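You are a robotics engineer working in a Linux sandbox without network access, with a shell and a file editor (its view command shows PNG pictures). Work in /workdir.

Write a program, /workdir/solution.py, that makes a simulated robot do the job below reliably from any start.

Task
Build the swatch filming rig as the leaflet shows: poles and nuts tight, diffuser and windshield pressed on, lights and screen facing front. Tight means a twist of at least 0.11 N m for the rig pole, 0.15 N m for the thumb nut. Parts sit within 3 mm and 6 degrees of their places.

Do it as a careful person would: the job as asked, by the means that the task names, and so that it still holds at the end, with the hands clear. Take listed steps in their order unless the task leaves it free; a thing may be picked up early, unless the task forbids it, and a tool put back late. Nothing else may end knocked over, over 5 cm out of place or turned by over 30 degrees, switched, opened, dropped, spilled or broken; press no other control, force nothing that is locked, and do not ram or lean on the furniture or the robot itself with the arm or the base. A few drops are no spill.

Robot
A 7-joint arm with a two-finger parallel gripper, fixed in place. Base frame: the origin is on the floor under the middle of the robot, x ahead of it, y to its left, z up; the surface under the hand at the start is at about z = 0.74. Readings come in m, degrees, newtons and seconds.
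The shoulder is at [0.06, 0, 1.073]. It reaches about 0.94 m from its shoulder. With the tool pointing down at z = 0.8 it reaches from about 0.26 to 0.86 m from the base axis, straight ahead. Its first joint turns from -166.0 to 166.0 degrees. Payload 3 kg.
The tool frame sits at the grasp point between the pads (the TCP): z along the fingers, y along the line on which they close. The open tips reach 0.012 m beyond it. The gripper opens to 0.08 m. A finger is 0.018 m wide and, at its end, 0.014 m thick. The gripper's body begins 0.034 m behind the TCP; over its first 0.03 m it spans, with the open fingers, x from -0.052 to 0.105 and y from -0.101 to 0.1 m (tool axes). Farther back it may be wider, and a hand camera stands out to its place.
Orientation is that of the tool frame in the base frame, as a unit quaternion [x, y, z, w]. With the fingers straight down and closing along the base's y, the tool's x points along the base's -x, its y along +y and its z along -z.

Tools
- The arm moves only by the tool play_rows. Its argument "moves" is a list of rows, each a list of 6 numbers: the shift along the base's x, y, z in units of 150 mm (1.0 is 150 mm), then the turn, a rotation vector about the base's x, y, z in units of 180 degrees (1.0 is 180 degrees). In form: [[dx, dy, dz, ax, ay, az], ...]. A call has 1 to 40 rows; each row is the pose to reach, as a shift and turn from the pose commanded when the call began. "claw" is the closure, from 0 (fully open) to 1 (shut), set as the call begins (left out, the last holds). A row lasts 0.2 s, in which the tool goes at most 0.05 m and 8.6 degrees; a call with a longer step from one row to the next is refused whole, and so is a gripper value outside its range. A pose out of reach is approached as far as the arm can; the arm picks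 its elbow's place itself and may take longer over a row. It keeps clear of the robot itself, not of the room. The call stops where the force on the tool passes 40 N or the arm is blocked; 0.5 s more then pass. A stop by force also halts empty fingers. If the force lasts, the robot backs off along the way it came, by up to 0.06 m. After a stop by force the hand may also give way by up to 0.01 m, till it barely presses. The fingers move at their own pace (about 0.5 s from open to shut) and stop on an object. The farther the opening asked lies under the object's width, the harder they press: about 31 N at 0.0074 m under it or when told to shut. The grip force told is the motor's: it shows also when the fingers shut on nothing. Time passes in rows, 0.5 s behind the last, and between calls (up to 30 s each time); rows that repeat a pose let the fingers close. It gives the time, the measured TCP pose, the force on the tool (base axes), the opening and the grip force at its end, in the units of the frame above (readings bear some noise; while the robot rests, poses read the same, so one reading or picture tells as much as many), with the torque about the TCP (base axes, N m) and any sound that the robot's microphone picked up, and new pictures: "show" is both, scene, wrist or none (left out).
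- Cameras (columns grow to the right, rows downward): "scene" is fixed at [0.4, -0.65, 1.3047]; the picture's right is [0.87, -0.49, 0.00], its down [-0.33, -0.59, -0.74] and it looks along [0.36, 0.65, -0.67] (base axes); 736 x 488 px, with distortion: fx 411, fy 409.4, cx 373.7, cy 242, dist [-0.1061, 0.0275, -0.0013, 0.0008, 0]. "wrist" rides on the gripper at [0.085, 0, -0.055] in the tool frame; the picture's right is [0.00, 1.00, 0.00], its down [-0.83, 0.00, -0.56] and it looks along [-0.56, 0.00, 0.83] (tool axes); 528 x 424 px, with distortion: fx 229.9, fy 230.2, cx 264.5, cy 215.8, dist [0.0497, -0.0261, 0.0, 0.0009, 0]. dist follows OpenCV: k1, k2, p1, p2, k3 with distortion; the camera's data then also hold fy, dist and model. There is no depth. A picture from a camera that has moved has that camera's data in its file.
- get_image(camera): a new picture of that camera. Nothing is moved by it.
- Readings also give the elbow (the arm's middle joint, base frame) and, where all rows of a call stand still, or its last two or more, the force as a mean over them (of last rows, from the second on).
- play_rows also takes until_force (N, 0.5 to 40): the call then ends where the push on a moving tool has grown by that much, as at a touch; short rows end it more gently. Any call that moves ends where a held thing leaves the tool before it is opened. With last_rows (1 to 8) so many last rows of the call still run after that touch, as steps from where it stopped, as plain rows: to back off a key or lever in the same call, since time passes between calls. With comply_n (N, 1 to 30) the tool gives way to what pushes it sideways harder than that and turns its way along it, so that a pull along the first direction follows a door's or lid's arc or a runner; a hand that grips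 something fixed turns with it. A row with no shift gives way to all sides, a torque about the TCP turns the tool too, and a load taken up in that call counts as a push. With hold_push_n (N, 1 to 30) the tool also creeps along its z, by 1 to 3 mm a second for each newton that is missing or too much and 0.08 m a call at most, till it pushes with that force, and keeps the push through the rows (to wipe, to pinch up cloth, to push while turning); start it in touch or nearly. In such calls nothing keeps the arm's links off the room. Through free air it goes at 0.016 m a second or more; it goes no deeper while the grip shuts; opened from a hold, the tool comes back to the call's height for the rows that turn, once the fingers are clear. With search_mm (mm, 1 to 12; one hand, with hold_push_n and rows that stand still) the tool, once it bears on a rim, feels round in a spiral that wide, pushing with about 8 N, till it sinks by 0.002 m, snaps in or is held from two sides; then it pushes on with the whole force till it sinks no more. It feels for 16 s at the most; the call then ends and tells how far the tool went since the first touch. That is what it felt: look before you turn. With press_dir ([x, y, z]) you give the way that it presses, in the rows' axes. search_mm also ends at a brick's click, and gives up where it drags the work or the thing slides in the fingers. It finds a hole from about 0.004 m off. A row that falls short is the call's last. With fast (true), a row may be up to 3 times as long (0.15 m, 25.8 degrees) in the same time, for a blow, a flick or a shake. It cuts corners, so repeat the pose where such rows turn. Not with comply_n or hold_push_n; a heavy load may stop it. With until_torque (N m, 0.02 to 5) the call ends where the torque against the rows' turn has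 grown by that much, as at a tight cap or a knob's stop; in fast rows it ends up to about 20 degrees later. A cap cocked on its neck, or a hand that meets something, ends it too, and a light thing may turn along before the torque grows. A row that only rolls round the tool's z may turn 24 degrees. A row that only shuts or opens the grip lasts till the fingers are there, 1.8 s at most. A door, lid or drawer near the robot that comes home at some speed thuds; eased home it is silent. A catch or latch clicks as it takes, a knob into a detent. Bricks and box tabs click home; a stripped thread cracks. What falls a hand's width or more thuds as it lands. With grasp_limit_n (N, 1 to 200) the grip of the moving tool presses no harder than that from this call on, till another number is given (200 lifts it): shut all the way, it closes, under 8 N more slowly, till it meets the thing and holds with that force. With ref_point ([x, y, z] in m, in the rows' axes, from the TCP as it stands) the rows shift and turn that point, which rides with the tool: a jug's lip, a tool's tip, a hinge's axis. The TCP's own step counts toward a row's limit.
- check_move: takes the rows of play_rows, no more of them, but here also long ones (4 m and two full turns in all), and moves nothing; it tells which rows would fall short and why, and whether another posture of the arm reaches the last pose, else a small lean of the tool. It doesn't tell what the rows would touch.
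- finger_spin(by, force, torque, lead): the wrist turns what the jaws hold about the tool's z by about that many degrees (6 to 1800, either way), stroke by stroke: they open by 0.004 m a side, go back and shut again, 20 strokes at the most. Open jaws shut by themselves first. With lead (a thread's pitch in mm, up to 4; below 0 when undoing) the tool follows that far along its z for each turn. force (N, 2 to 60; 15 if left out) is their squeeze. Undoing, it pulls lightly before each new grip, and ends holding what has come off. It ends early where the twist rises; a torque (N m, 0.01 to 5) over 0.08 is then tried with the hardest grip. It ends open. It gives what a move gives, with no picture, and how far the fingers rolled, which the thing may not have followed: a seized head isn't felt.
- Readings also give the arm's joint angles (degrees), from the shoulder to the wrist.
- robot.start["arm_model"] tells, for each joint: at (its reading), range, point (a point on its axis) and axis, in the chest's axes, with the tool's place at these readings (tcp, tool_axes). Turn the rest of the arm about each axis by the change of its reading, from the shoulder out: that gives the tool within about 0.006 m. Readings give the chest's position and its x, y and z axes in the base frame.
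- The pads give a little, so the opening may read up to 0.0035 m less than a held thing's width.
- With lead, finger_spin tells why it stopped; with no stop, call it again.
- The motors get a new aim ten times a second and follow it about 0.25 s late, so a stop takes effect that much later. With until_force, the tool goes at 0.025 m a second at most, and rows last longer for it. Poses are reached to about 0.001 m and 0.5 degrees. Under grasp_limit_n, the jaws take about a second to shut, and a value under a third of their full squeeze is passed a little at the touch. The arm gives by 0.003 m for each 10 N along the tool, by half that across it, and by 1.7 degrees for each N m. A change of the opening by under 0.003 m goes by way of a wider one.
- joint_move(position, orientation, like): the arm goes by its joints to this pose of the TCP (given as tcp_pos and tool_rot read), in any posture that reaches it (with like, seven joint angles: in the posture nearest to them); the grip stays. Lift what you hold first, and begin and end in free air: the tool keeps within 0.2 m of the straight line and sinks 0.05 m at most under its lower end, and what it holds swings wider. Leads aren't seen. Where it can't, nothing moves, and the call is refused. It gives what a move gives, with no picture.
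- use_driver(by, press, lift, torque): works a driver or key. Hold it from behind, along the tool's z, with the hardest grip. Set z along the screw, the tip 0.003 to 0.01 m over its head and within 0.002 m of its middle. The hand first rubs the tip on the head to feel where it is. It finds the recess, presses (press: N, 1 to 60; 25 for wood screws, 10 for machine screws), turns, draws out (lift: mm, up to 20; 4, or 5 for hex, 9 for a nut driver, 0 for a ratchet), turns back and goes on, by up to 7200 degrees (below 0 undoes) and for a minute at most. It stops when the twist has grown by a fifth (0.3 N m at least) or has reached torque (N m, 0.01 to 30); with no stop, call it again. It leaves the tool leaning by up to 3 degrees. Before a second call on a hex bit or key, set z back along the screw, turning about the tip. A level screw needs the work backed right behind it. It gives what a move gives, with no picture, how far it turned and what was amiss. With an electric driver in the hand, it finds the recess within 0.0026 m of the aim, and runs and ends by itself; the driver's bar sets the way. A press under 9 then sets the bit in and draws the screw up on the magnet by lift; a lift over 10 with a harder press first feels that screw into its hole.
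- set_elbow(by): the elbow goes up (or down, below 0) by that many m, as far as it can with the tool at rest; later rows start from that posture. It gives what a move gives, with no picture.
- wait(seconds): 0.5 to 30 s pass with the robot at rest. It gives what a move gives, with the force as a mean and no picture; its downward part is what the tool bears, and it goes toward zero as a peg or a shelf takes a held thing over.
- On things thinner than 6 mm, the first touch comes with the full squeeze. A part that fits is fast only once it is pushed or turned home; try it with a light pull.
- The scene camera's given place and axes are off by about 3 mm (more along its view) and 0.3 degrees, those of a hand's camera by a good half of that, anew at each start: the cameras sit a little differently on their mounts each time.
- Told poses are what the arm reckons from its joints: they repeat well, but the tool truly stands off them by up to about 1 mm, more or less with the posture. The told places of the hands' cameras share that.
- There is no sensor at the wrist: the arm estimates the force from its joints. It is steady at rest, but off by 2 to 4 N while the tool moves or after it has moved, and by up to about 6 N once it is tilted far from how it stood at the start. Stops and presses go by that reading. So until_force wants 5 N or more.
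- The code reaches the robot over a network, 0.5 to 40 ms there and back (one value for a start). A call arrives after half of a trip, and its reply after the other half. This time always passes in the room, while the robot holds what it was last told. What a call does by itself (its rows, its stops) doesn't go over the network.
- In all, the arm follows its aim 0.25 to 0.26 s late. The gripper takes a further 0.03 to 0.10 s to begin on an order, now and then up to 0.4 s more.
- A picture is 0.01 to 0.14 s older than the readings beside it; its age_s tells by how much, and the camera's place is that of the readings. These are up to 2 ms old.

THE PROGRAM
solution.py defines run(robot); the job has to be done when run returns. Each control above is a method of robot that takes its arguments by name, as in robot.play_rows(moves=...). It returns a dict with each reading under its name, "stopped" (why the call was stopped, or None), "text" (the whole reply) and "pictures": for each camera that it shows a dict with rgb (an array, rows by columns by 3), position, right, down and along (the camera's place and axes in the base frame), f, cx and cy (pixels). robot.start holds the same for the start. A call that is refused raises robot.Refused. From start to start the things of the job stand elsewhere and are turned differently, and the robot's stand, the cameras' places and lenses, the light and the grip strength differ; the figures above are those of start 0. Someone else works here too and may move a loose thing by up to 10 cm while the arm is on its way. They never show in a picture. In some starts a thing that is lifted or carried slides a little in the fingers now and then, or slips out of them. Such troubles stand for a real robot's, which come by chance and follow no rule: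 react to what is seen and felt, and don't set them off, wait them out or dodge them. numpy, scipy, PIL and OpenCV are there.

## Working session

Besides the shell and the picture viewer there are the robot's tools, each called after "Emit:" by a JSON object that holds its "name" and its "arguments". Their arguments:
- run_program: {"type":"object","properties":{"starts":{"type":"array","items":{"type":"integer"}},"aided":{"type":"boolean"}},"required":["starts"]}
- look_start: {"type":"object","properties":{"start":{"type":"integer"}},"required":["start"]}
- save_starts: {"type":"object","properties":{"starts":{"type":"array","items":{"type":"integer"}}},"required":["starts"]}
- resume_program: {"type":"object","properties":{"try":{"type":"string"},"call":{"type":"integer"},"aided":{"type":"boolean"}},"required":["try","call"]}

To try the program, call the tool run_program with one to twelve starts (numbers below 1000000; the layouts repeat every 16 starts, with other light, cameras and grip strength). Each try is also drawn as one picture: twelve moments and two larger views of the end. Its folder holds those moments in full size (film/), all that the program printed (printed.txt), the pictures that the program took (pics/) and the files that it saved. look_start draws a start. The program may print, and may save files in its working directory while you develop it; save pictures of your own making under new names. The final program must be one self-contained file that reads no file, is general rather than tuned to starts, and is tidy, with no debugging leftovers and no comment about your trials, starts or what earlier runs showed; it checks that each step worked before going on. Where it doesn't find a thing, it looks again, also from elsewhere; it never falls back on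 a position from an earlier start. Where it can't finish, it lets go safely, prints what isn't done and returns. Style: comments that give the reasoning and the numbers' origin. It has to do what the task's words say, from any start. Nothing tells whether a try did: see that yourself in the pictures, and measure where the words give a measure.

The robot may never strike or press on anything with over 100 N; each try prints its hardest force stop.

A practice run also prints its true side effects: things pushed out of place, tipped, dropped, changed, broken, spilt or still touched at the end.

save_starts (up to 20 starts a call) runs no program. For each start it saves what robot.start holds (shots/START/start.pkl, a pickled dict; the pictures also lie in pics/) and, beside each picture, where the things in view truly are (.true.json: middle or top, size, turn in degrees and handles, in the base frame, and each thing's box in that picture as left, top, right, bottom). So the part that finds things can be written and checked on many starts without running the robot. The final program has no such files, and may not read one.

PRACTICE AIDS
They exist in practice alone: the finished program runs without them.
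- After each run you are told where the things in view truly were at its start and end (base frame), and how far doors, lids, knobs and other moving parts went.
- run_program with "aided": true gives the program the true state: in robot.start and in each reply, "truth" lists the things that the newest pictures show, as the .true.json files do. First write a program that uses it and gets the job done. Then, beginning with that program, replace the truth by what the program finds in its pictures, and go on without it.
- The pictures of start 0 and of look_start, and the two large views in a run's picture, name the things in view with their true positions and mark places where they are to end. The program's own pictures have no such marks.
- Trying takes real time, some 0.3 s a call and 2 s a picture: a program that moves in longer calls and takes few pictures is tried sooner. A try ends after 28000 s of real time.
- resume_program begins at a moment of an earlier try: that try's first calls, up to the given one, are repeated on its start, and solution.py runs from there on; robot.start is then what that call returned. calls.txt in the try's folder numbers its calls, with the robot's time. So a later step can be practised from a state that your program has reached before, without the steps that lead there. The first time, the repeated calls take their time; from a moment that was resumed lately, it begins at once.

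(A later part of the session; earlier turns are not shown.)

```bash
cd /workdir && cat src/c_view.py src/d_arm.py
```

```text
# ----------------------------------------------------------------------------- pictures

class View:
    """One picture with its camera. mount[0] corrects the told pose of the camera."""

    def __init__(self, picture, mount, covers=()):
        self.told = shift(1000 * np.asarray(picture["position"]))
        axes = np.array([picture[name] for name in ("right", "down", "along")], float).T
        self.told[:3, :3] = Rotation.from_matrix(axes).as_matrix()
        self.mount, self.covers = mount, list(covers)
        self.focal = np.array([picture["f"], picture.get("fy", picture["f"])])
        self.centre = np.array([picture["cx"], picture["cy"]])
        self.dist = picture.get("dist", np.zeros(5))
        rgb = np.asarray(picture["rgb"], np.float32)
        self.size = np.array(rgb.shape[1::-1])
        few = cv2.blur(rgb, (5, 5))[:2 * len(rgb) // 3:4, ::4].reshape(-1, 3)
        level = few.min(1)
        self.rgb = rgb / np.median(few[level >= np.percentile(level, 70)], 0)

    @property
    def pose(self):
        return self.told @ self.mount

    @property
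    def eye(self):
        return self.pose[:3, 3]

    def project(self, points):
        """Pixels of base-frame points (OpenCV's lens model); far off the picture if out of view."""
        local = carry(inv(self.pose), points)
        depth = np.maximum(local[..., 2], 1e-3)
        x, y = np.clip(local[..., 0] / depth, -9, 9), np.clip(local[..., 1] / depth, -9, 9)
        k1, k2, p1, p2, k3 = self.dist
        r = x * x + y * y
        gain = 1 + r * (k1 + r * (k2 + r * k3))
        bent = np.stack([x * gain + 2 * p1 * x * y + p2 * (r + 2 * x * x),
                         y * gain + 2 * p2 * x * y + p1 * (r + 2 * y * y)], -1)
        return np.where(r[..., None] < 2.6, bent * self.focal + self.centre, -999).astype(np.float32)

    def sees(self, points, others=(), margin=3):
        pixels = self.project(points)
        seen = ((pixels > margin) & (pixels < self.size - 1 - margin)).all(-1)
        for body in [*self.covers, *others]:
            if seen.any():
                seen[seen] = ~body.blocks(self.eye, points[seen] + 3 * unit(self.eye - points[seen]), 1.2)
        return seen

    def sample(self, points, image=None):
        pixels = self.project(points)
        image = self.rgb if image is None else image
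        values = cv2.remap(image, pixels.reshape(len(pixels), -1, 2), None, cv2.INTER_LINEAR,
                           borderMode=cv2.BORDER_REPLICATE)
        return values.reshape(pixels.shape[:-1] + image.shape[2:])


class Edges:
    """How the colour changes across a body's strokes, up to reach pixels to either side."""

    STEP = 0.5

    def __init__(self, body, views, others, reach):
        self.offsets = np.arange(-reach, reach + 0.01, self.STEP)
        columns = []
        for index, view in enumerate(views):
            points, across, fade, outer = body.shape.outline(carry(inv(body.pose), view.eye))
            points, across = carry(body.pose, points), across @ body.pose[:3, :3].T
            seen = view.sees(points, others).all(1)
            if seen.any():
                points, across = points[seen], across[seen]
                pixel = 1 / np.maximum(norm(view.project(points + across) - view.project(points)).mean(1), 0.05)
                line = points[:, :, None] + across[:, :, None] * np.outer(pixel, self.offsets)[:, None, :, None]
                columns.append((points.mean(1), unit(across.mean(1)), outer[seen], pixel,
                                np.full(len(points), index), view.sample(line).mean(1), fade[seen]))
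        self.count = sum(len(column[0]) for column in columns)
        if self.count:
            self.points, self.across, self.outer, self.pixel, self.view, colours, fade = (
                np.concatenate(column) for column in zip(*columns))
            slope = ndimage.gaussian_filter1d(colours, 0.6 / self.STEP, 1, order=1, mode="nearest")
            self.slope = norm(slope) / self.STEP / np.sqrt(3) * np.where(dot(slope, fade[:, None]) < 0, 0.15, 1)

    def strength(self):
        # A step of 2 % of the table's brightness per pixel is about where grain ends.
        return self.slope ** 2 / (self.slope ** 2 + 0.02 ** 2)

    def nearest(self, width):
        """Offset (pixels) and strength of the likeliest step within about width of each stroke."""
        before, here, after = self.slope[:, :-2], self.slope[:, 1:-1], self.slope[:, 2:]
        likely = here * ((here >= before) & (here > after)) * np.exp(-0.5 * (self.offsets[1:-1] / width) ** 2)
        best = (np.arange(self.count), likely.argmax(1))
        bend = np.maximum(2 * here[best] - before[best] - after[best], 1e-9)
        between = np.clip((after[best] - before[best]) / (2 * bend), -0.5, 0.5)
        return self.offsets[1:-1][best[1]] + between * self.STEP, self.strength()[:, 1:-1][best] * (likely[best] > 0)

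    def levers(self, about, axes=np.eye(3)):
        """Pixels that each stroke moves per mm of shift and per degree of turn about a point."""
        spin = np.radians(np.cross(self.points - about, self.across))
        return np.hstack([self.across @ axes, spin @ axes]) / self.pixel[:, None]

    def pulls(self, width):
        """Offsets with their weights for least squares."""
        offset, strength = self.nearest(width)
        return offset, strength * np.where(self.outer, 1, 0.2) / (1 + (2 * offset / width) ** 2) ** 2 / 0.4 ** 2


def fit(body, views, slack, others=(), axes=np.eye(3), about=None, widths=(4, 2.5, 1.5, 1.2, 1.0)):
    """Moves a body onto its edges. slack: how far it may be off, as 3 shifts and 3 turns about axes."""
    about = body.middle if about is None else about
    stiffness = 1 / np.maximum(np.array(slack, float), 1e-3) ** 2
    start, moved = body.pose, np.zeros(6)
    for width in widths:
        edges = Edges(body, views, others, np.ceil(2 * width) + 2)
        if edges.count < 3:
            break
        offset, weight = edges.pulls(width)
        levers = edges.levers(about + axes @ moved[:3], axes)
        normal = levers.T * weight @ levers + np.diag(stiffness)
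        moved += np.linalg.solve(normal, levers.T @ (weight * offset) - stiffness * moved)
        body.pose = nudged(start, axes @ moved[:3], axes @ moved[3:], about)
        body.sigma = np.sqrt(np.diag(np.linalg.inv(normal)))
    return moved


def calibrate(bodies, views, widths=(5, 3, 2, 1.5, 1.0, 1.0)):
    """Corrects the camera's mount, in place, so that resting bodies agree between the views."""
    mount = views[0].mount
    for width in widths:
        size = 6 + 6 * len(bodies)
        stiffness = 1 / np.array([2, 2, 3, 0.2, 0.2, 0.2] + [50, 50, 0.5, 0.1, 0.1, 20] * len(bodies)) ** 2
        moved = np.zeros(size)
        moved[:6] = np.r_[mount[:3, 3], rotvec(mount)]
        normal, pull = np.diag(stiffness), np.zeros(size)
        for k, body in enumerate(bodies, 1):
            moved[6 * k + 2:6 * k + 5] = body.pose[2, 3] - TABLE, *np.degrees(np.cross(Z, body.pose[:3, 2]))[:2]
            for view in views:
                edges = Edges(body, [view], [b for b in bodies if b is not body], np.ceil(2 * width) + 2)
                if edges.count:
                    offset, weight = edges.pulls(width)
                    levers = np.zeros((edges.count, size))
                    levers[:, :6] = -edges.levers(view.eye, view.pose[:3, :3])
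                    levers[:, 6 * k:6 * k + 6] = edges.levers(body.middle)
                    normal += levers.T * weight @ levers
                    pull += levers.T @ (weight * offset)
        step = np.linalg.solve(normal, pull - stiffness * moved).reshape(-1, 2, 3)
        mount[:] = mount @ shift(step[0, 0]) @ turn(step[0, 1])
        for body, (offset, rotation) in zip(bodies, step[1:]):
            body.pose = nudged(body.pose, offset, rotation, body.middle)


# ----------------------------------------------------------------------------- the arm

DOWN = np.diag([-1.0, 1.0, -1.0, 1.0])      # fingers down, the camera looking along +x
FULL_GAP = 80.0
# The links' lengths, read off arm_model, and the elbow's angle when the wrist is farthest out.
UPPER_ARM, FOREARM, ELBOW_ASIDE, WRIST_ASIDE, WRIST_BACK = 316.0, 384.0, 82.5, 88.0, 207.0
STRETCHED = 26.8


@functools.cache
def hand_shape(gap):
    """The hand in the tool frame: four blocks for the fingers, then the body, camera and flange."""
    fingers = [Box(width, (side * (gap / 2 + inner), side * (gap / 2 + outer)), z)
               for width, inner, outer, z in ((18, 0, 15, (-6, 12)), (21, 6, 25, (-34, -6))) for side in (-1, 1)]
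    return Shape(*fingers, Box(34, 204, (-50, -34)), Box(54, 208, (-100, -50)), Box((-52, 0), 44, (-100, -44)),
                 Box((68, 112), 44, (-90, -44)), Box((0, 85), 30, (-105, -70)), Box((-88, 45), 90, (-165, -100)),
                 step=100)


class Kinematics:
    """The arm's geometry, worked out for many postures (rows of seven joint angles) at once."""

    def __init__(self, start):
        model, chest = start["arm_model"], 1000 * np.array(start["chest position"])
        self.zero, self.limits = np.array(model["at"]), np.array(model["range"]).T
        self.points, self.axes = chest + 1000 * np.array(model["point"]), unit(np.array(model["axis"]))
        self.tool = told_pose(start)
        self.shoulder = self.points[0]

    def forward(self, postures):
        """The tool's poses, and each joint's point and axis."""
        link, points, axes = np.tile(np.eye(4), (len(postures), 1, 1)), [], []
        for point, axis, change in zip(self.points, self.axes, np.radians(postures - self.zero).T):
            points.append(link[:, :3, :3] @ point + link[:, :3, 3])
            axes.append(link[:, :3, :3] @ axis)
            twist = np.zeros((4, 4))
            twist[:3, :3], twist[:3, 3] = np.cross(np.eye(3), axis), np.cross(point, axis)
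            change = change[:, None, None]
            link = link @ (np.eye(4) + np.sin(change) * twist + (1 - np.cos(change)) * (twist @ twist))
        return link @ self.tool, np.stack(points, 1), np.stack(axes, 1)

    def linearised(self, postures, poses):
        """The Jacobians and what is missing to the poses; 300 mm count as much as a radian."""
        tool, points, axes = self.forward(postures)
        jacobian = np.concatenate([np.cross(axes, tool[:, None, :3, 3] - points) / 300, axes], 2)
        spin = np.cross(tool[:, :3, :3], poses[:, :3, :3], axis=1).sum(2) / 2
        return jacobian.transpose(0, 2, 1), np.hstack([(poses - tool)[:, :3, 3] / 300, spin])

    def follow(self, poses, near, spared=()):
        """Postures for the poses near the given ones, with their ease; a spared joint moves little."""
        poses = np.reshape(poses, (-1, 4, 4))
        postures = np.zeros((len(poses), 7)) + near
        tool = self.forward(postures)[0]
        postures[:, 6] += bearing((tool.transpose(0, 2, 1) @ poses)[:, :2, 0])
        give = np.where(np.isin(np.arange(7), spared), 0.05, 1)[:, None]
        busy = np.arange(len(poses))
        for _ in range(25):
            jacobian, error = self.linearised(postures[busy], poses[busy])
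            back = give * jacobian.transpose(0, 2, 1)
            step = np.degrees(back @ np.linalg.solve(jacobian @ back + 2e-3 * np.eye(6), error[..., None]))[..., 0]
            postures[busy] += step / np.maximum(np.abs(step).max(1, keepdims=True) / 20, 1)
            postures[:, :6] = np.clip(postures[:, :6], *self.limits[:, :6])
            postures[:, 3] = np.maximum(postures[:, 3], STRETCHED)
            busy = busy[norm(error) > 2e-4]
            if not len(busy):
                break
        middle = self.limits[:, 6].mean()
        postures[:, 6] = middle + wrap(postures[:, 6] - middle)
        reached = np.abs(self.forward(postures)[0] - poses).max(1) @ [40, 40, 40, 1] < 0.8
        return postures, np.where(reached, self.ease(postures), -1)

    def every_posture(self, poses):
        """All postures for each pose, by steps of the last joint; NaN where there is none."""
        x, y, ahead, tcp = (poses[:, None, :3, k] for k in range(4))
        roll = np.radians(np.repeat(spread(*self.limits[:, 6], 7), 2))[:, None]
        side = np.cos(roll) * y + np.sin(roll) * x
        out = np.cross(ahead, side)
        span = tcp - WRIST_BACK * ahead - WRIST_ASIDE * out - self.shoulder
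        upper, lower = np.hypot([UPPER_ARM, FOREARM], ELBOW_ASIDE)
        with np.errstate(invalid="ignore"):
            elbow = np.radians(STRETCHED) + np.arccos((dot(span, span) - upper ** 2 - lower ** 2) / (2 * upper * lower))
            along = FOREARM + UPPER_ARM * np.cos(elbow) + ELBOW_ASIDE * np.sin(elbow)
            pitch = np.arctan2(dot(span, out), dot(span, ahead)) + np.resize([-1, 1], len(roll)) * np.arccos(
                along / np.hypot(dot(span, out), dot(span, ahead)))
        forearm = np.cos(pitch)[..., None] * ahead + np.sin(pitch)[..., None] * out
        under = unit(along[..., None] * forearm - span)
        hinge = np.cross(forearm, under)
        up = np.cos(elbow)[..., None] * forearm - np.sin(elbow)[..., None] * under
        lean = np.cross(Z, up)
        lean = unit(lean) * np.sign(dot(lean, hinge))[..., None]

        def about(axis, a, b):
            return np.arctan2(dot(axis, np.cross(a, b)), dot(a, b))

        return np.degrees(np.stack(np.broadcast_arrays(
            about(Z, Y, lean), about(lean, Z, up), about(up, lean, hinge), elbow, about(forearm, hinge, side),
            pitch, roll[:, 0]), -1))

    def ease(self, postures):
        """1 or more well inside the arm's range, 0 at a joint's end or at full stretch."""
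        room = np.minimum(postures - self.limits[0], self.limits[1] - postures) / [20, 15, 20, 10, 15, 15, 15]
        return np.nan_to_num(np.minimum(room.min(-1), (postures[..., 3] - STRETCHED) / 30), nan=-1)

    def inverse(self, poses):
        """Postures and their ease: elbow straight up where that will do, else swung aside."""
        poses = np.reshape(poses, (-1, 4, 4))
        toward = bearing(poses[:, :3, 3] - WRIST_BACK * poses[:, :3, 2] - self.shoulder)
        postures, ease = self.follow(poses, np.outer(toward, np.eye(7)[0]) + [0, 25, 0, 85, 0, 60, 0], spared=2)
        hard = np.flatnonzero(ease < 0.6)
        others = self.every_posture(poses[hard])
        aside = np.abs(np.sin(np.radians(others[..., 1])) * np.sin(np.radians(others[..., 2])))
        easy = np.minimum(self.ease(others), 0.9) * np.nan_to_num(1 - 0.7 * aside ** 2 - np.abs(others[..., 4]) / 1000)
        for k, options, rated in zip(hard, others, easy):
            if rated.max() > max(ease[k], 0):
                postures[k], ease[k] = options[rated.argmax()], rated.max()
        return postures, ease

    def balls(self, postures):
        """Centres and radii of balls that hold the forearm and the wrist."""
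        _, points, axes = self.forward(postures)
        wrist, forearm, side, tool = points[:, 5], axes[:, 4], axes[:, 5], axes[:, 6]
        head = points[:, 6] + dot(wrist - points[:, 6], tool)[:, None] * tool
        centres = [head - 30 * tool, head + 20 * tool, wrist, wrist + 75 * side, wrist + 80 * side - 70 * forearm,
                   wrist + 60 * side - 140 * forearm, *[wrist - back * forearm for back in (200, 260, 320, 384)]]
        return np.stack(centres, 1), np.array([55, 52, 58, 58, 45, 45, 62, 62, 65, 70])


def told_pose(reply):
    pose = shift(1000 * np.array(reply["tcp_pos"]))
    pose[:3, :3] = Rotation.from_quat(reply["tool_rot"]).as_matrix()
    return pose


def line(start, end, step=45.0, turn_step=8.0):
    """Poses along a straight move, within what one row may do (50 mm, 8.6 degrees)."""
    offset, rotation = difference(start, end)
    count = int(np.ceil(max(norm(offset) / step, norm(rotation) / turn_step, 1)))
    return [nudged(start, offset * k / count, rotation * k / count) for k in range(1, count + 1)]


class Arm:
    """The robot's controls in this program's units. aim is the pose last commanded."""

    def __init__(self, robot):
        self.robot = robot
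        self.take(robot.start)
        self.aim = self.pose

    def take(self, reply):
        self.reply, self.text = reply, reply["text"]
        self.pose = told_pose(reply)
        self.gap = 1000 * reply["finger_gap"]
        self.force = np.array(reply.get("mean force", reply["wrist_force"]))
        self.joints = np.array(reply["joint angles"])

    def arrived(self, pose):
        offset, rotation = difference(self.pose, pose)
        there = not self.reply["stopped"] and norm(offset) < 4 and norm(rotation) < 2.5
        self.aim = pose if there else self.pose
        return there

    def play(self, poses, gap=None, **options):
        """Goes through the poses; tells whether the arm got to the end of them."""
        if gap is not None:
            options["claw"] = float(np.clip(1 - gap / FULL_GAP, 0, 1))
        for first in range(0, len(poses), 40):
            part = poses[first:first + 40]
            rows = [(np.concatenate(difference(self.aim, pose)) / np.repeat([150, 180], 3)).tolist() for pose in part]
            self.take(self.robot.play_rows(moves=rows, **options))
            if not self.arrived(part[-1]):
                return False
        return True

    def swing(self, pose, posture):
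        """Goes to a pose by the joints, ending in the given posture."""
        self.take(self.robot.joint_move(
            position=(pose[:3, 3] / 1000).tolist(), like=posture.tolist(),
            orientation=Rotation.from_matrix(pose[:3, :3]).as_quat().tolist()))
        return self.arrived(pose)

    def move(self, pose, step=45.0, **options):
        return self.play(line(self.aim, pose, step), **options)

    def move_by(self, offset, step=45.0, **options):
        return self.move(shift(offset) @ self.aim, step, **options)

    def stay(self, rows=1, **options):
        return self.play([self.aim] * rows, **options)

    def settle(self, pose, within=0.25):
        """Takes out the millimetre or so by which friction leaves the arm short of a pose."""
        for _ in range(4):
            offset, rotation = difference(self.pose, pose)
            if norm(offset[:2]) < within and abs(offset[2]) < 3 * within and norm(rotation) < 0.3:
                break
            self.move(nudged(self.aim, offset, rotation))
```

```bash
cd /workdir && cat src/e_plan.py src/dev0.py mk0.sh last.sh devlib.py t6.py p6.sh
```

```text
# ----------------------------------------------------------------------------- planning

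SLACK = 6.0         # room between each open finger and the part
BACK_OFF = 25.0     # the last stretch of an approach runs along the fingers
AMPLE = 25.0        # more clearance than this earns nothing

Grasps = namedtuple("Grasps", "poses width cost")
Transfer = namedtuple("Transfer", "cost grasp width posture target")


def opening(width):
    return int(min(FULL_GAP, round(width + 2 * SLACK)))


@functools.cache
def grasps_of(kind):
    """Tool poses in a part's frame: every grip from all round its closing axis, at several depths."""
    pad = np.array([(x, 0, z) for x in spread(-8, 8, 2) for z in spread(-5, 11, 2)])
    found = []
    for grip in kind.grips:
        sides = [side for across in (Z, np.cross(Z, grip.axis)) for side in (across, -across)]
        poses = []
        for tilt, anchor in itertools.product(np.arange(0, 360, 7.5), grip.anchors):
            ahead = turn(grip.axis, tilt)[:3, 2]
            lifts = [0 * Z] + [by * up for up in sides if dot(up, ahead) < -0.55 for by in (3, 6, 8.5, 11)]
            for lift, closing in itertools.product(lifts, (grip.axis, -grip.axis)):
                poses.append(shift(anchor + lift - 3 * ahead))
                poses[-1][:3, :3] = np.stack([np.cross(closing, ahead), closing, ahead], 1)
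        poses = np.array(poses)
        hand = hand_shape(round(grip.width))
        poses = poses[gaps_to(poses, hand.bounds[2:], kind.points).min(1) > 1.9]
        pressed = [kind.distance(carry_each(poses, pad + side * (grip.width / 2 - 1.2) * Y).transpose(0, 2, 1)) < 0
                   for side in (-1, 1)]
        cover = np.min(np.sum(pressed, 2), 0)
        cover = cover / cover.max()
        found += [(pose, grip.width, grip.cost + 3 * (1 - share) ** 2)
                  for pose, share in zip(poses, cover) if share > 0.3]
    return Grasps(*map(np.array, zip(*found)))


def gaps_to(poses, bounds, points):
    """How far the points keep from each of the boxes that ride on each pose (up to a few cm)."""
    gaps = np.full((len(poses), len(bounds)), 2 * AMPLE, np.float32)
    middles, halves = bounds.mean(1).astype(np.float32), (bounds[:, 1] - bounds[:, 0]).astype(np.float32) / 2
    points = points.astype(np.float32)
    for first in range(0, len(poses), 24):
        part = poses[first:first + 24]
        back = inv(part).astype(np.float32)
        centres, extents = carry_each(part, middles), np.abs(part[:, :3, :3]) @ halves.T + AMPLE + 6
        lows, highs = (centres - extents).min(0).T, (centres + extents).max(0).T
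        for k, (middle, half) in enumerate(zip(middles, halves)):
            near = points[((points > lows[k]) & (points < highs[k])).all(1)]
            if len(near):
                excess = np.abs(carry_each(back, near) - middle[:, None]) - half[:, None]
                gaps[first:first + 24, k] = excess.max(1).min(1)
    return gaps


def thinned(points, step):
    return points[np.unique((points // step).astype(int), axis=0, return_index=True)[1]]


class Room:
    """What the arm has to keep clear of: the table, the bodies on it and the walls."""

    def __init__(self, kinematics, bodies, borders, clutter=np.zeros((0, 3))):
        # Any border of the table is taken for a wall, unless the robot stands beyond it.
        self.kinematics, self.borders = kinematics, borders
        self.walls = [(normal, offset) for normal, offset in borders if offset > 0]
        points = np.concatenate([body.points for body in bodies] + [clutter])
        self.points = thinned(points[np.argsort(-points[:, 2])], 5)

    def box_gaps(self, poses, shape):
        corners = carry_each(poses, shape.corners).reshape(len(poses), 3, -1, 8)
        gaps = gaps_to(poses, shape.bounds, self.points)
        for normal, offset in self.walls:
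            gaps = np.minimum(gaps, offset - np.einsum("c,ncbk->nbk", normal, corners).max(2))
        return gaps, corners[:, 2].min(2) - TABLE

    def clearance(self, poses, postures, gap, held=None):
        """The room to spare about hand and arm, after allowing for how well each bit is known."""
        gaps, heights = self.box_gaps(poses, hand_shape(gap))
        # The fingers are near what was measured, so less will do for them, and least under their tips.
        beside = gaps_to(shift(8 * Z) @ poses, hand_shape(gap).bounds[:4], self.points)
        spare = [3 * beside.min(1) - 4, 25 * (np.minimum(gaps, heights)[:, :4].min(1) - 1.2),
                 gaps[:, 4:].min(1) - 6, 2.5 * heights[:, 4:].min(1) - 10]
        centres, radii = self.kinematics.balls(postures)
        high = self.points[self.points[:, 2] > (centres[..., 2] - radii).min() - AMPLE]
        if len(high):
            spare.append((KDTree(high).query(centres, distance_upper_bound=100)[0] - radii).min(1))
        spare += [(offset - centres @ normal - radii).min(1) for normal, offset in [(-Z, -TABLE), *self.walls]]
        if held is not None:
            spare.append(np.min(self.box_gaps(poses @ held.pose, held.shape), (0, 2)) - 2)
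        return np.minimum(np.min(spare, 0), AMPLE)

    def costs(self, poses, gap):
        """How awkward it is to open or shut the fingers at each pose, and the postures for it."""
        costs, postures = np.full(len(poses), np.inf), np.zeros((len(poses), 7))
        tilt = angle(poses[:, :3, 2], -Z)
        lowest = (poses[:, 2, :3] @ hand_shape(gap).corners.T).min(1) + poses[:, 2, 3]
        left = np.flatnonzero((tilt < 76) & (lowest > TABLE + 1.2))
        if len(left):
            postures[left], ease = self.kinematics.inverse(poses[left])
            left, ease = left[ease > 0.2], ease[ease > 0.2]
        spare = np.full(len(left), AMPLE)
        for back, up in ((0, 0), (BACK_OFF, 0), (BACK_OFF, 50)):
            if len(left):
                there = shift(up * Z) @ poses[left] @ shift(-back * Z)
                near, easy = self.kinematics.follow(there, postures[left])
                ease, spare = np.minimum(ease, easy), np.minimum(spare, self.clearance(there, near, gap))
                keep = (ease > 0.2) & (spare > 0)
                left, ease, spare = left[keep], ease[keep], spare[keep]
        if len(left):
            camera_low = np.maximum(-poses[left, 2, 0], 0)
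            costs[left] = (4 * (1 - np.minimum(ease, 1)) ** 2 + 4 * (1 - spare / AMPLE) ** 3
                           + 0.5 * (tilt[left] / 45) ** 2 + camera_low)
        return costs, postures

    def grasp_costs(self, kind, pose, loose, upright=False):
        """For each grasp of a part at a pose: its cost, and the best tool pose and posture among those alike."""
        grasps = grasps_of(kind)
        poses = pose @ kind.alike[:, None] @ grasps.poses
        costs, postures = np.full(poses.shape[:2], np.inf), np.zeros(poses.shape[:2] + (7,))
        usable = np.abs(poses[..., 2, 1]) < 0.05 if loose else np.ones(poses.shape[:2], bool)
        if upright:
            usable &= (poses[..., 2, 2] < -0.999) & (norm(grasps.poses[:, :2, 3]) < 0.1)
        for width in set(grasps.width):
            chosen = usable & (grasps.width == width)
            costs[chosen], postures[chosen] = self.costs(poses[chosen], opening(width))
        best = costs.argmin(0), np.arange(costs.shape[1])
        return costs[best] + grasps.cost / 2, poses[best], postures[best]

    def free_spots(self, radius, count=3):
        """Roomy places on the table at a handy distance, the best first."""
        spots = np.mgrid[-200:900:20, -900:900:20].reshape(2, -1).T.astype(float)
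        distance = norm(spots - self.kinematics.shoulder[:2])
        free, open_above = (KDTree(points[:, :2]).query(spots)[0]
                            for points in (self.points, self.points[self.points[:, 2] > TABLE + 40]))
        inside = np.min([offset - spots @ normal[:2] for normal, offset in self.borders], 0)
        worth = np.minimum(free, radius + 40) + np.minimum(open_above, 190) / 2 - np.abs(distance - 560) / 3
        worth[(inside < radius + 25) | (free < 0.6 * radius + 15) | (free > 200) | (distance < 360)] = -np.inf
        chosen = []
        while len(chosen) < count and np.isfinite(worth.max()):
            chosen.append(spots[worth.argmax()])
            worth[norm(spots - chosen[-1]) < 110] = -np.inf
        return chosen

    def route(self, start, start_posture, end, end_posture, gap, held=None):
        """The lowest clear way between two poses, as (pose, posture) stops for moves by the joints."""
        def raised(pose, posture, level):
            inward = unit((self.kinematics.shoulder - pose[:3, 3]) * (X + Y))
            poses = np.array([shift((level - pose[2, 3]) * Z + by * inward) @ pose for by in (0, 30, 60, 100, -50)])
            postures, ease = self.kinematics.follow(poses, posture)
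            return [(p, q) for p, q, e in zip(poses, postures, ease) if e > 0.15 and level > pose[2, 3] + 10][:1]

        best = -np.inf, None
        for level in np.arange(min(start[2, 3], end[2, 3]), TABLE + 560, 40):
            stops = [(start, start_posture), *raised(start, start_posture, level),
                     *raised(end, end_posture, level), (end, end_posture)]
            path = np.concatenate([np.linspace(a, b, 2 + int(np.abs((b - a) / [1, 1, 2, 1, 3, 3, 6]).max() / 1.2))
                                   for (_, a), (_, b) in zip(stops, stops[1:])])
            poses = self.kinematics.forward(path)[0]
            spare = self.clearance(poses, path, gap, held)
            # Near its ends a way can't have more room than the ends have.
            wanted = np.min([np.full(len(path), AMPLE - 5)] + [
                spare[k] - 3 + 0.15 * norm(poses[:, :3, 3] - poses[k, :3, 3]) for k in (0, -1)], 0)
            margin = (spare - wanted).min()
            if margin >= 0:
                return stops[1:]
            if margin > best[0] and spare.min() > min(spare[0], spare[-1], 3) - 3:
                best = margin, stops[1:]
        return best[1]


def plan_transfer(room, later_room, part, goal, upright):
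    """The next pick on the cheapest way to a goal, by way of the table if one grasp won't do both ends."""
    kind = part.shape
    grasps = grasps_of(kind)
    pick, poses, postures = room.grasp_costs(kind, part.pose, True)
    place = later_room.grasp_costs(kind, goal, False, upright)[0]

    def transfer(onward, target):
        k = (pick + onward).argmin()
        return Transfer((pick + onward)[k], inv(part.pose) @ poses[k], grasps.width[k], postures[k], target)

    regrasp = 3.0
    best, stages = transfer(place, None), []
    for spot, up in itertools.product(room.free_spots(kind.radius), kind.steady):
        if best.cost <= pick.min() + place.min() + regrasp + 1.5:
            break
        for yaw in range(0, 360 // (len(kind.alike) if up[2] else 1), 30):
            pose = shift(*spot, 0) @ turn(Z, yaw) @ kind.resting(up)
            if room.box_gaps(pose[None], kind)[0].min() > 12:
                down = room.grasp_costs(kind, pose, True)[0]
                again = down if later_room is room else later_room.grasp_costs(kind, pose, True)[0]
                stages.append((pose, down, again, (again + place).min() + regrasp))
        for pose, down, again, onward in stages:
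            onward = min(onward, *[(again + other[1]).min() + regrasp + other[3] for other in stages])
            best = min(best, transfer(down + onward, pose), key=lambda option: option.cost)
    return best

import pickle,time
np.set_printoptions(precision=2,suppress=True,linewidth=200)
def brief(r):
    skip=('joint angles','elbow','chest','joints allow','tool_rot')
    return ' | '.join(l for l in r['text'].split('\n') if not l.startswith(skip)).replace('wrist_force','F').replace('finger_gap','gap').replace('grip_force','gf').replace('tcp_pos','p')
SH={'rig foot':FOOT,'cross bar':BAR,'ring light':RING_LIGHT,'microphone':MICROPHONE,'fill light':FILL_LIGHT,'colour filter':FILTER,'shutter remote':REMOTE,'battery pack':BATTERY,'phone':PHONE,'rig pole':POLE,'thumb nut':NUT,'diffuser ring':DIFFUSER,'foam windshield':WINDSHIELD}
class Lab:
    def __init__(s,robot,mount=None):
        s.robot=robot; s.a=Arm(robot); s.mount=np.eye(4) if mount is None else mount; s.shots=[]; s.truth=robot.start.get('truth')
    def look(s,tag='',cam='wrist'):
        r=s.robot.get_image(camera=cam); c=dict(r['pictures'][cam]); s.truth=r['truth']
        c.update(tag=tag,tcp=s.a.reply['tcp_pos'],rot=s.a.reply['tool_rot'],truth=r['truth'],gap=s.a.gap/1000); s.shots.append(c)
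        pickle.dump(c,open('shots.pkl','ab'))
        return View(c,s.mount,[Body(hand_shape(round(s.a.gap)),s.a.pose)])
    def tell(s,*names):
        for t in s.truth:
            if t['name'] in names: print('   TRUE',{k:v for k,v in t.items() if k not in('size','box')})
    def body(s,name,i=0,truth=None):
        t=[t for t in (truth or s.truth) if t['name']==name][i]; sh=SH[name]
        return Body(sh,shift(1000*np.array(t['centre']))@turn(Z,t['yaw'])@shift(-sh.middle))
    def go(s,T,H=1000,**k):
        a=s.a; up=a.aim.copy(); up[2,3]=max(H,up[2,3]); T2=T.copy(); T2[2,3]=max(H,T[2,3])
        y0=bearing(-a.aim[:3,0]);y1=bearing(-T[:3,0]); b0=bearing(up[:3,3]);b1=bearing(T[:3,3])
        y0=b0+45+wrap(y0-b0-45);y1=b1+45+wrap(y1-b1-45)
        mid=shift((up[:3,3]+T2[:3,3])/2)@turn(Z,(y0+y1)/2)@DOWN
        if not a.play(line(a.aim,up)+line(up,mid)+line(mid,T2)+line(T2,T),**k): print('SHORT',a.text)
    def say(s,tag): print(tag,brief(s.a.reply))
    def measure(s,b,T,tag,slack=(3,3,.5,0,0,3),**k):
        s.go(T@shift(-45,0,0),**k); v=[s.look(tag)]; s.a.move(T); v.append(s.look(tag)); print('fit',tag,fit(b,v,slack),b.sigma)
    def pick(s,b,G,gap,tag,up=50):
        s.measure(b,shift(0,0,up)@b.pose@G,tag,gap=80); a=s.a
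        a.stay(gap=gap); T=b.pose@G; a.move(T,15); a.settle(T); s.look(tag+' at'); a.stay(gap=0); s.say('grip '+tag)
        s.H=inv(a.pose)@b.pose; s.look(tag+' shut'); a.move_by(Z*30,10); s.look(tag+' held')
    def over(s,goal,up,**k):
        T=shift(0,0,up)@goal@inv(s.H); s.go(shift(0,0,10)@T,**k); s.a.move(T,5); print('miss',*difference(s.a.pose,T)); s.a.settle(T); print('settled',*difference(s.a.pose,T))
    def rel(s,goal,tag):
        print(tag,'part-goal',*difference(goal,s.a.pose@s.H),brief(s.a.reply))
def toward(b,yaw,z): return turn(Z,yaw-bearing(b.pose[:3,0]))@shift(0,0,z)@DOWN
def fresh(L,name,i,T0,yaw=None):
    b=L.body(name,i,T0); L.go(shift(*(b.middle[:2]*0.93),900)@turn(Z,bearing(b.middle))@DOWN,H=950); L.a.stay(10); L.look('fresh')
    c=[L.body(name,k) for k in range(sum(t['name']==name for t in L.truth))]
    c=min(c,key=lambda c:norm(c.middle-b.middle)); print(name,'moved',c.middle-b.middle,time.ctime(),L.a.reply['t']); return c
cat src/a_geom.py src/b_parts.py src/c_view.py src/d_arm.py src/dev0.py - > solution.py
date; cat $(ls -d runs/* | tail -${2:-1} | head -1)/printed.txt | sed 's/the force on the tool changed by as much as was asked.*/FORCE/; s/moment: [^|]*| //; s/F: [^|]*| mean force/mF/' | cut -c1-${1:-260}
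import pickle,sys
def load(*parts):
    g={}
    exec(compile(''.join(open(f'/workdir/src/{p}.py').read() for p in parts),'sol','exec'),g); return g
import numpy as np,cv2
def overlay(view,bodies,centre,half,size=520,gamma=0.5,dots=True):
    c=view.project(np.array(centre,float)[None])[0]; h=half*view.focal[0]/np.linalg.norm(view.eye-centre); s=size/(2*h)
    M=np.array([[s,0,size/2-s*c[0]],[0,s,size/2-s*c[1]]])
    im=cv2.warpAffine((np.clip(view.rgb*0.85,0,1)**gamma*255).astype(np.uint8),M,(size,size),flags=cv2.INTER_CUBIC)
    for b in bodies:
        Ti=np.linalg.inv(b.pose); p,a,_,o=b.shape.outline(Ti[:3,:3]@view.eye+Ti[:3,3]); p=p@b.pose[:3,:3].T+b.pose[:3,3]
        ok=view.sees(p).all(1)
        for st,oo,k in zip(view.project(p),o,ok):
            for u in st:
                if k: cv2.circle(im,tuple(int(round(x*16)) for x in M@[u[0],u[1],1]),14,(255,0,0) if oo else (0,255,0),-1,cv2.LINE_AA,4)
    return im
def loadall(p):
    f=open(p,'rb');o=[]
    while 1:
        try:o.append(pickle.load(f))
        except EOFError:return o
import glob
SURV={int(p.split('start')[1].split('/')[0]):p for p in glob.glob('/workdir/runs/01[01]_*/shots.pkl')}
from devlib import *; import time
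globals().update(load('a_geom','b_parts','c_view','d_arm','e_plan'))
np.set_printoptions(precision=2,suppress=True,linewidth=200)
K=Kinematics(pickle.load(open('shots/0/start.pkl','rb')))
W=pickle.load(open('worlds.pkl','rb'))
KINDS={k.name:k for k in globals().values() if isinstance(k,Kind)}
def world(i):
    B=[]
    for t in W[i]:
        T=shift(1000*np.array(t['centre']))@turn(Z,t['yaw'])
        if t['name'] in KINDS:
            k=KINDS[t['name']]
            if t['tilt']>45: T=shift(1000*np.array(t['centre']))@turn(Z,-127)@turn(Y,90)
            B.append(Body(k,T@shift(-k.middle)))
            if k.rests[0].holder: B.append(Body(k.rests[0].holder,B[-1].pose))
        if t['name']=='leaflet': T[2,3]=0; B.append(Body(LEAFLET,T@shift(0,-96.5,0)@LEANING))
        if t['name']=='remote rest': B.append(Body(REMOTE_HOLDER,T@shift(0,0,-4)))
    return B
def goals(f):
    bar=f@shift(0,30,99); ring=bar@shift(0,0,151)@turn(X,90)@shift(0,0,-9)
    return [(BATTERY,f@shift(0,20,10)),(POLE,f@shift(-95,30,24)),(POLE,f@shift(95,30,24)),(BAR,bar),(NUT,bar@shift(-95,0,16)),(NUT,bar@shift(95,0,16)),(FILL_LIGHT,bar@shift(60,0,4)),(MICROPHONE,bar@shift(-60,0,4)),(FILTER,bar@shift(60,-10.5,37)),(WINDSHIELD,bar@shift(-60,0,48)),(RING_LIGHT,ring),(DIFFUSER,ring@shift(0,0,18.5)),(REMOTE,f@shift(80,-30,10)),(PHONE,f@shift(0,-40,6))]

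W[1].append(dict(name='leaflet',centre=[.90,-.06,.873],yaw=-90)); W[4].append(dict(name='leaflet',centre=[.75,.62,.873],yaw=-45))
def borders(B):
    L=[b for b in B if b.shape is LEAFLET][0].pose; x=L[:3,0]; y=np.cross(Z,x)
    left=max(dot(b.middle,-x) for b in B)+110
    return [(-y,-(dot(L[:3,3],y)-510)),(y,dot(L[:3,3],y)+205),(-x,left)]
def nm(k): return k.name.split()[-1][:4] if k.name.split()[-1] not in('light','ring') else k.name[:4]
if __name__=='__main__':
  for i in map(int,sys.argv[2:]):
    B=world(i); f=[b for b in B if b.shape is FOOT][0].pose; done=[]; bo=borders(B)
    out=f'L{i}: '
    G=goals(f)
    if 'swap' in sys.argv[1]: G[-2:]=G[-1],G[-2]
    for k,g in G:
        p=[b for b in B if b.shape is k and b not in done][0]; t=time.time()
        R=Room(K,[b for b in B if b is not p],bo)
        while nm(k) in sys.argv[1] or 'all' in sys.argv[1]:
            tr=plan_transfer(R,R,p,g,k in(POLE,NUT))
            a=R.grasp_costs(k,p.pose,True)[0].min() if tr.cost>4 else 0; c=R.grasp_costs(k,g,False,k in(POLE,NUT))[0].min() if tr.cost>4 else 0
            out+=f"{nm(k)} {tr.cost:.1f}/{angle((p.pose@tr.grasp)[:3,2],-Z):.0f}°/w{tr.width:.0f}"+(f"[{a:.1f}+{c:.1f}]" if tr.cost>4 else '')+f" {time.time()-t:.0f}s"
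            if tr.target is None: out+='; '; break
            p.pose=tr.target; out+=f' -> {p.middle[:2].round()} '
        p.pose=g; done.append(p)
    print(out,flush=True)
export OMP_NUM_THREADS=1 OPENBLAS_NUM_THREADS=1
python3 t6.py $1 0 1 2 3 4 5 6 > o1.txt 2>&1 & python3 t6.py $1 7 8 9 10 12 13 14 > o2.txt 2>&1; wait; cat o1.txt o2.txt
```

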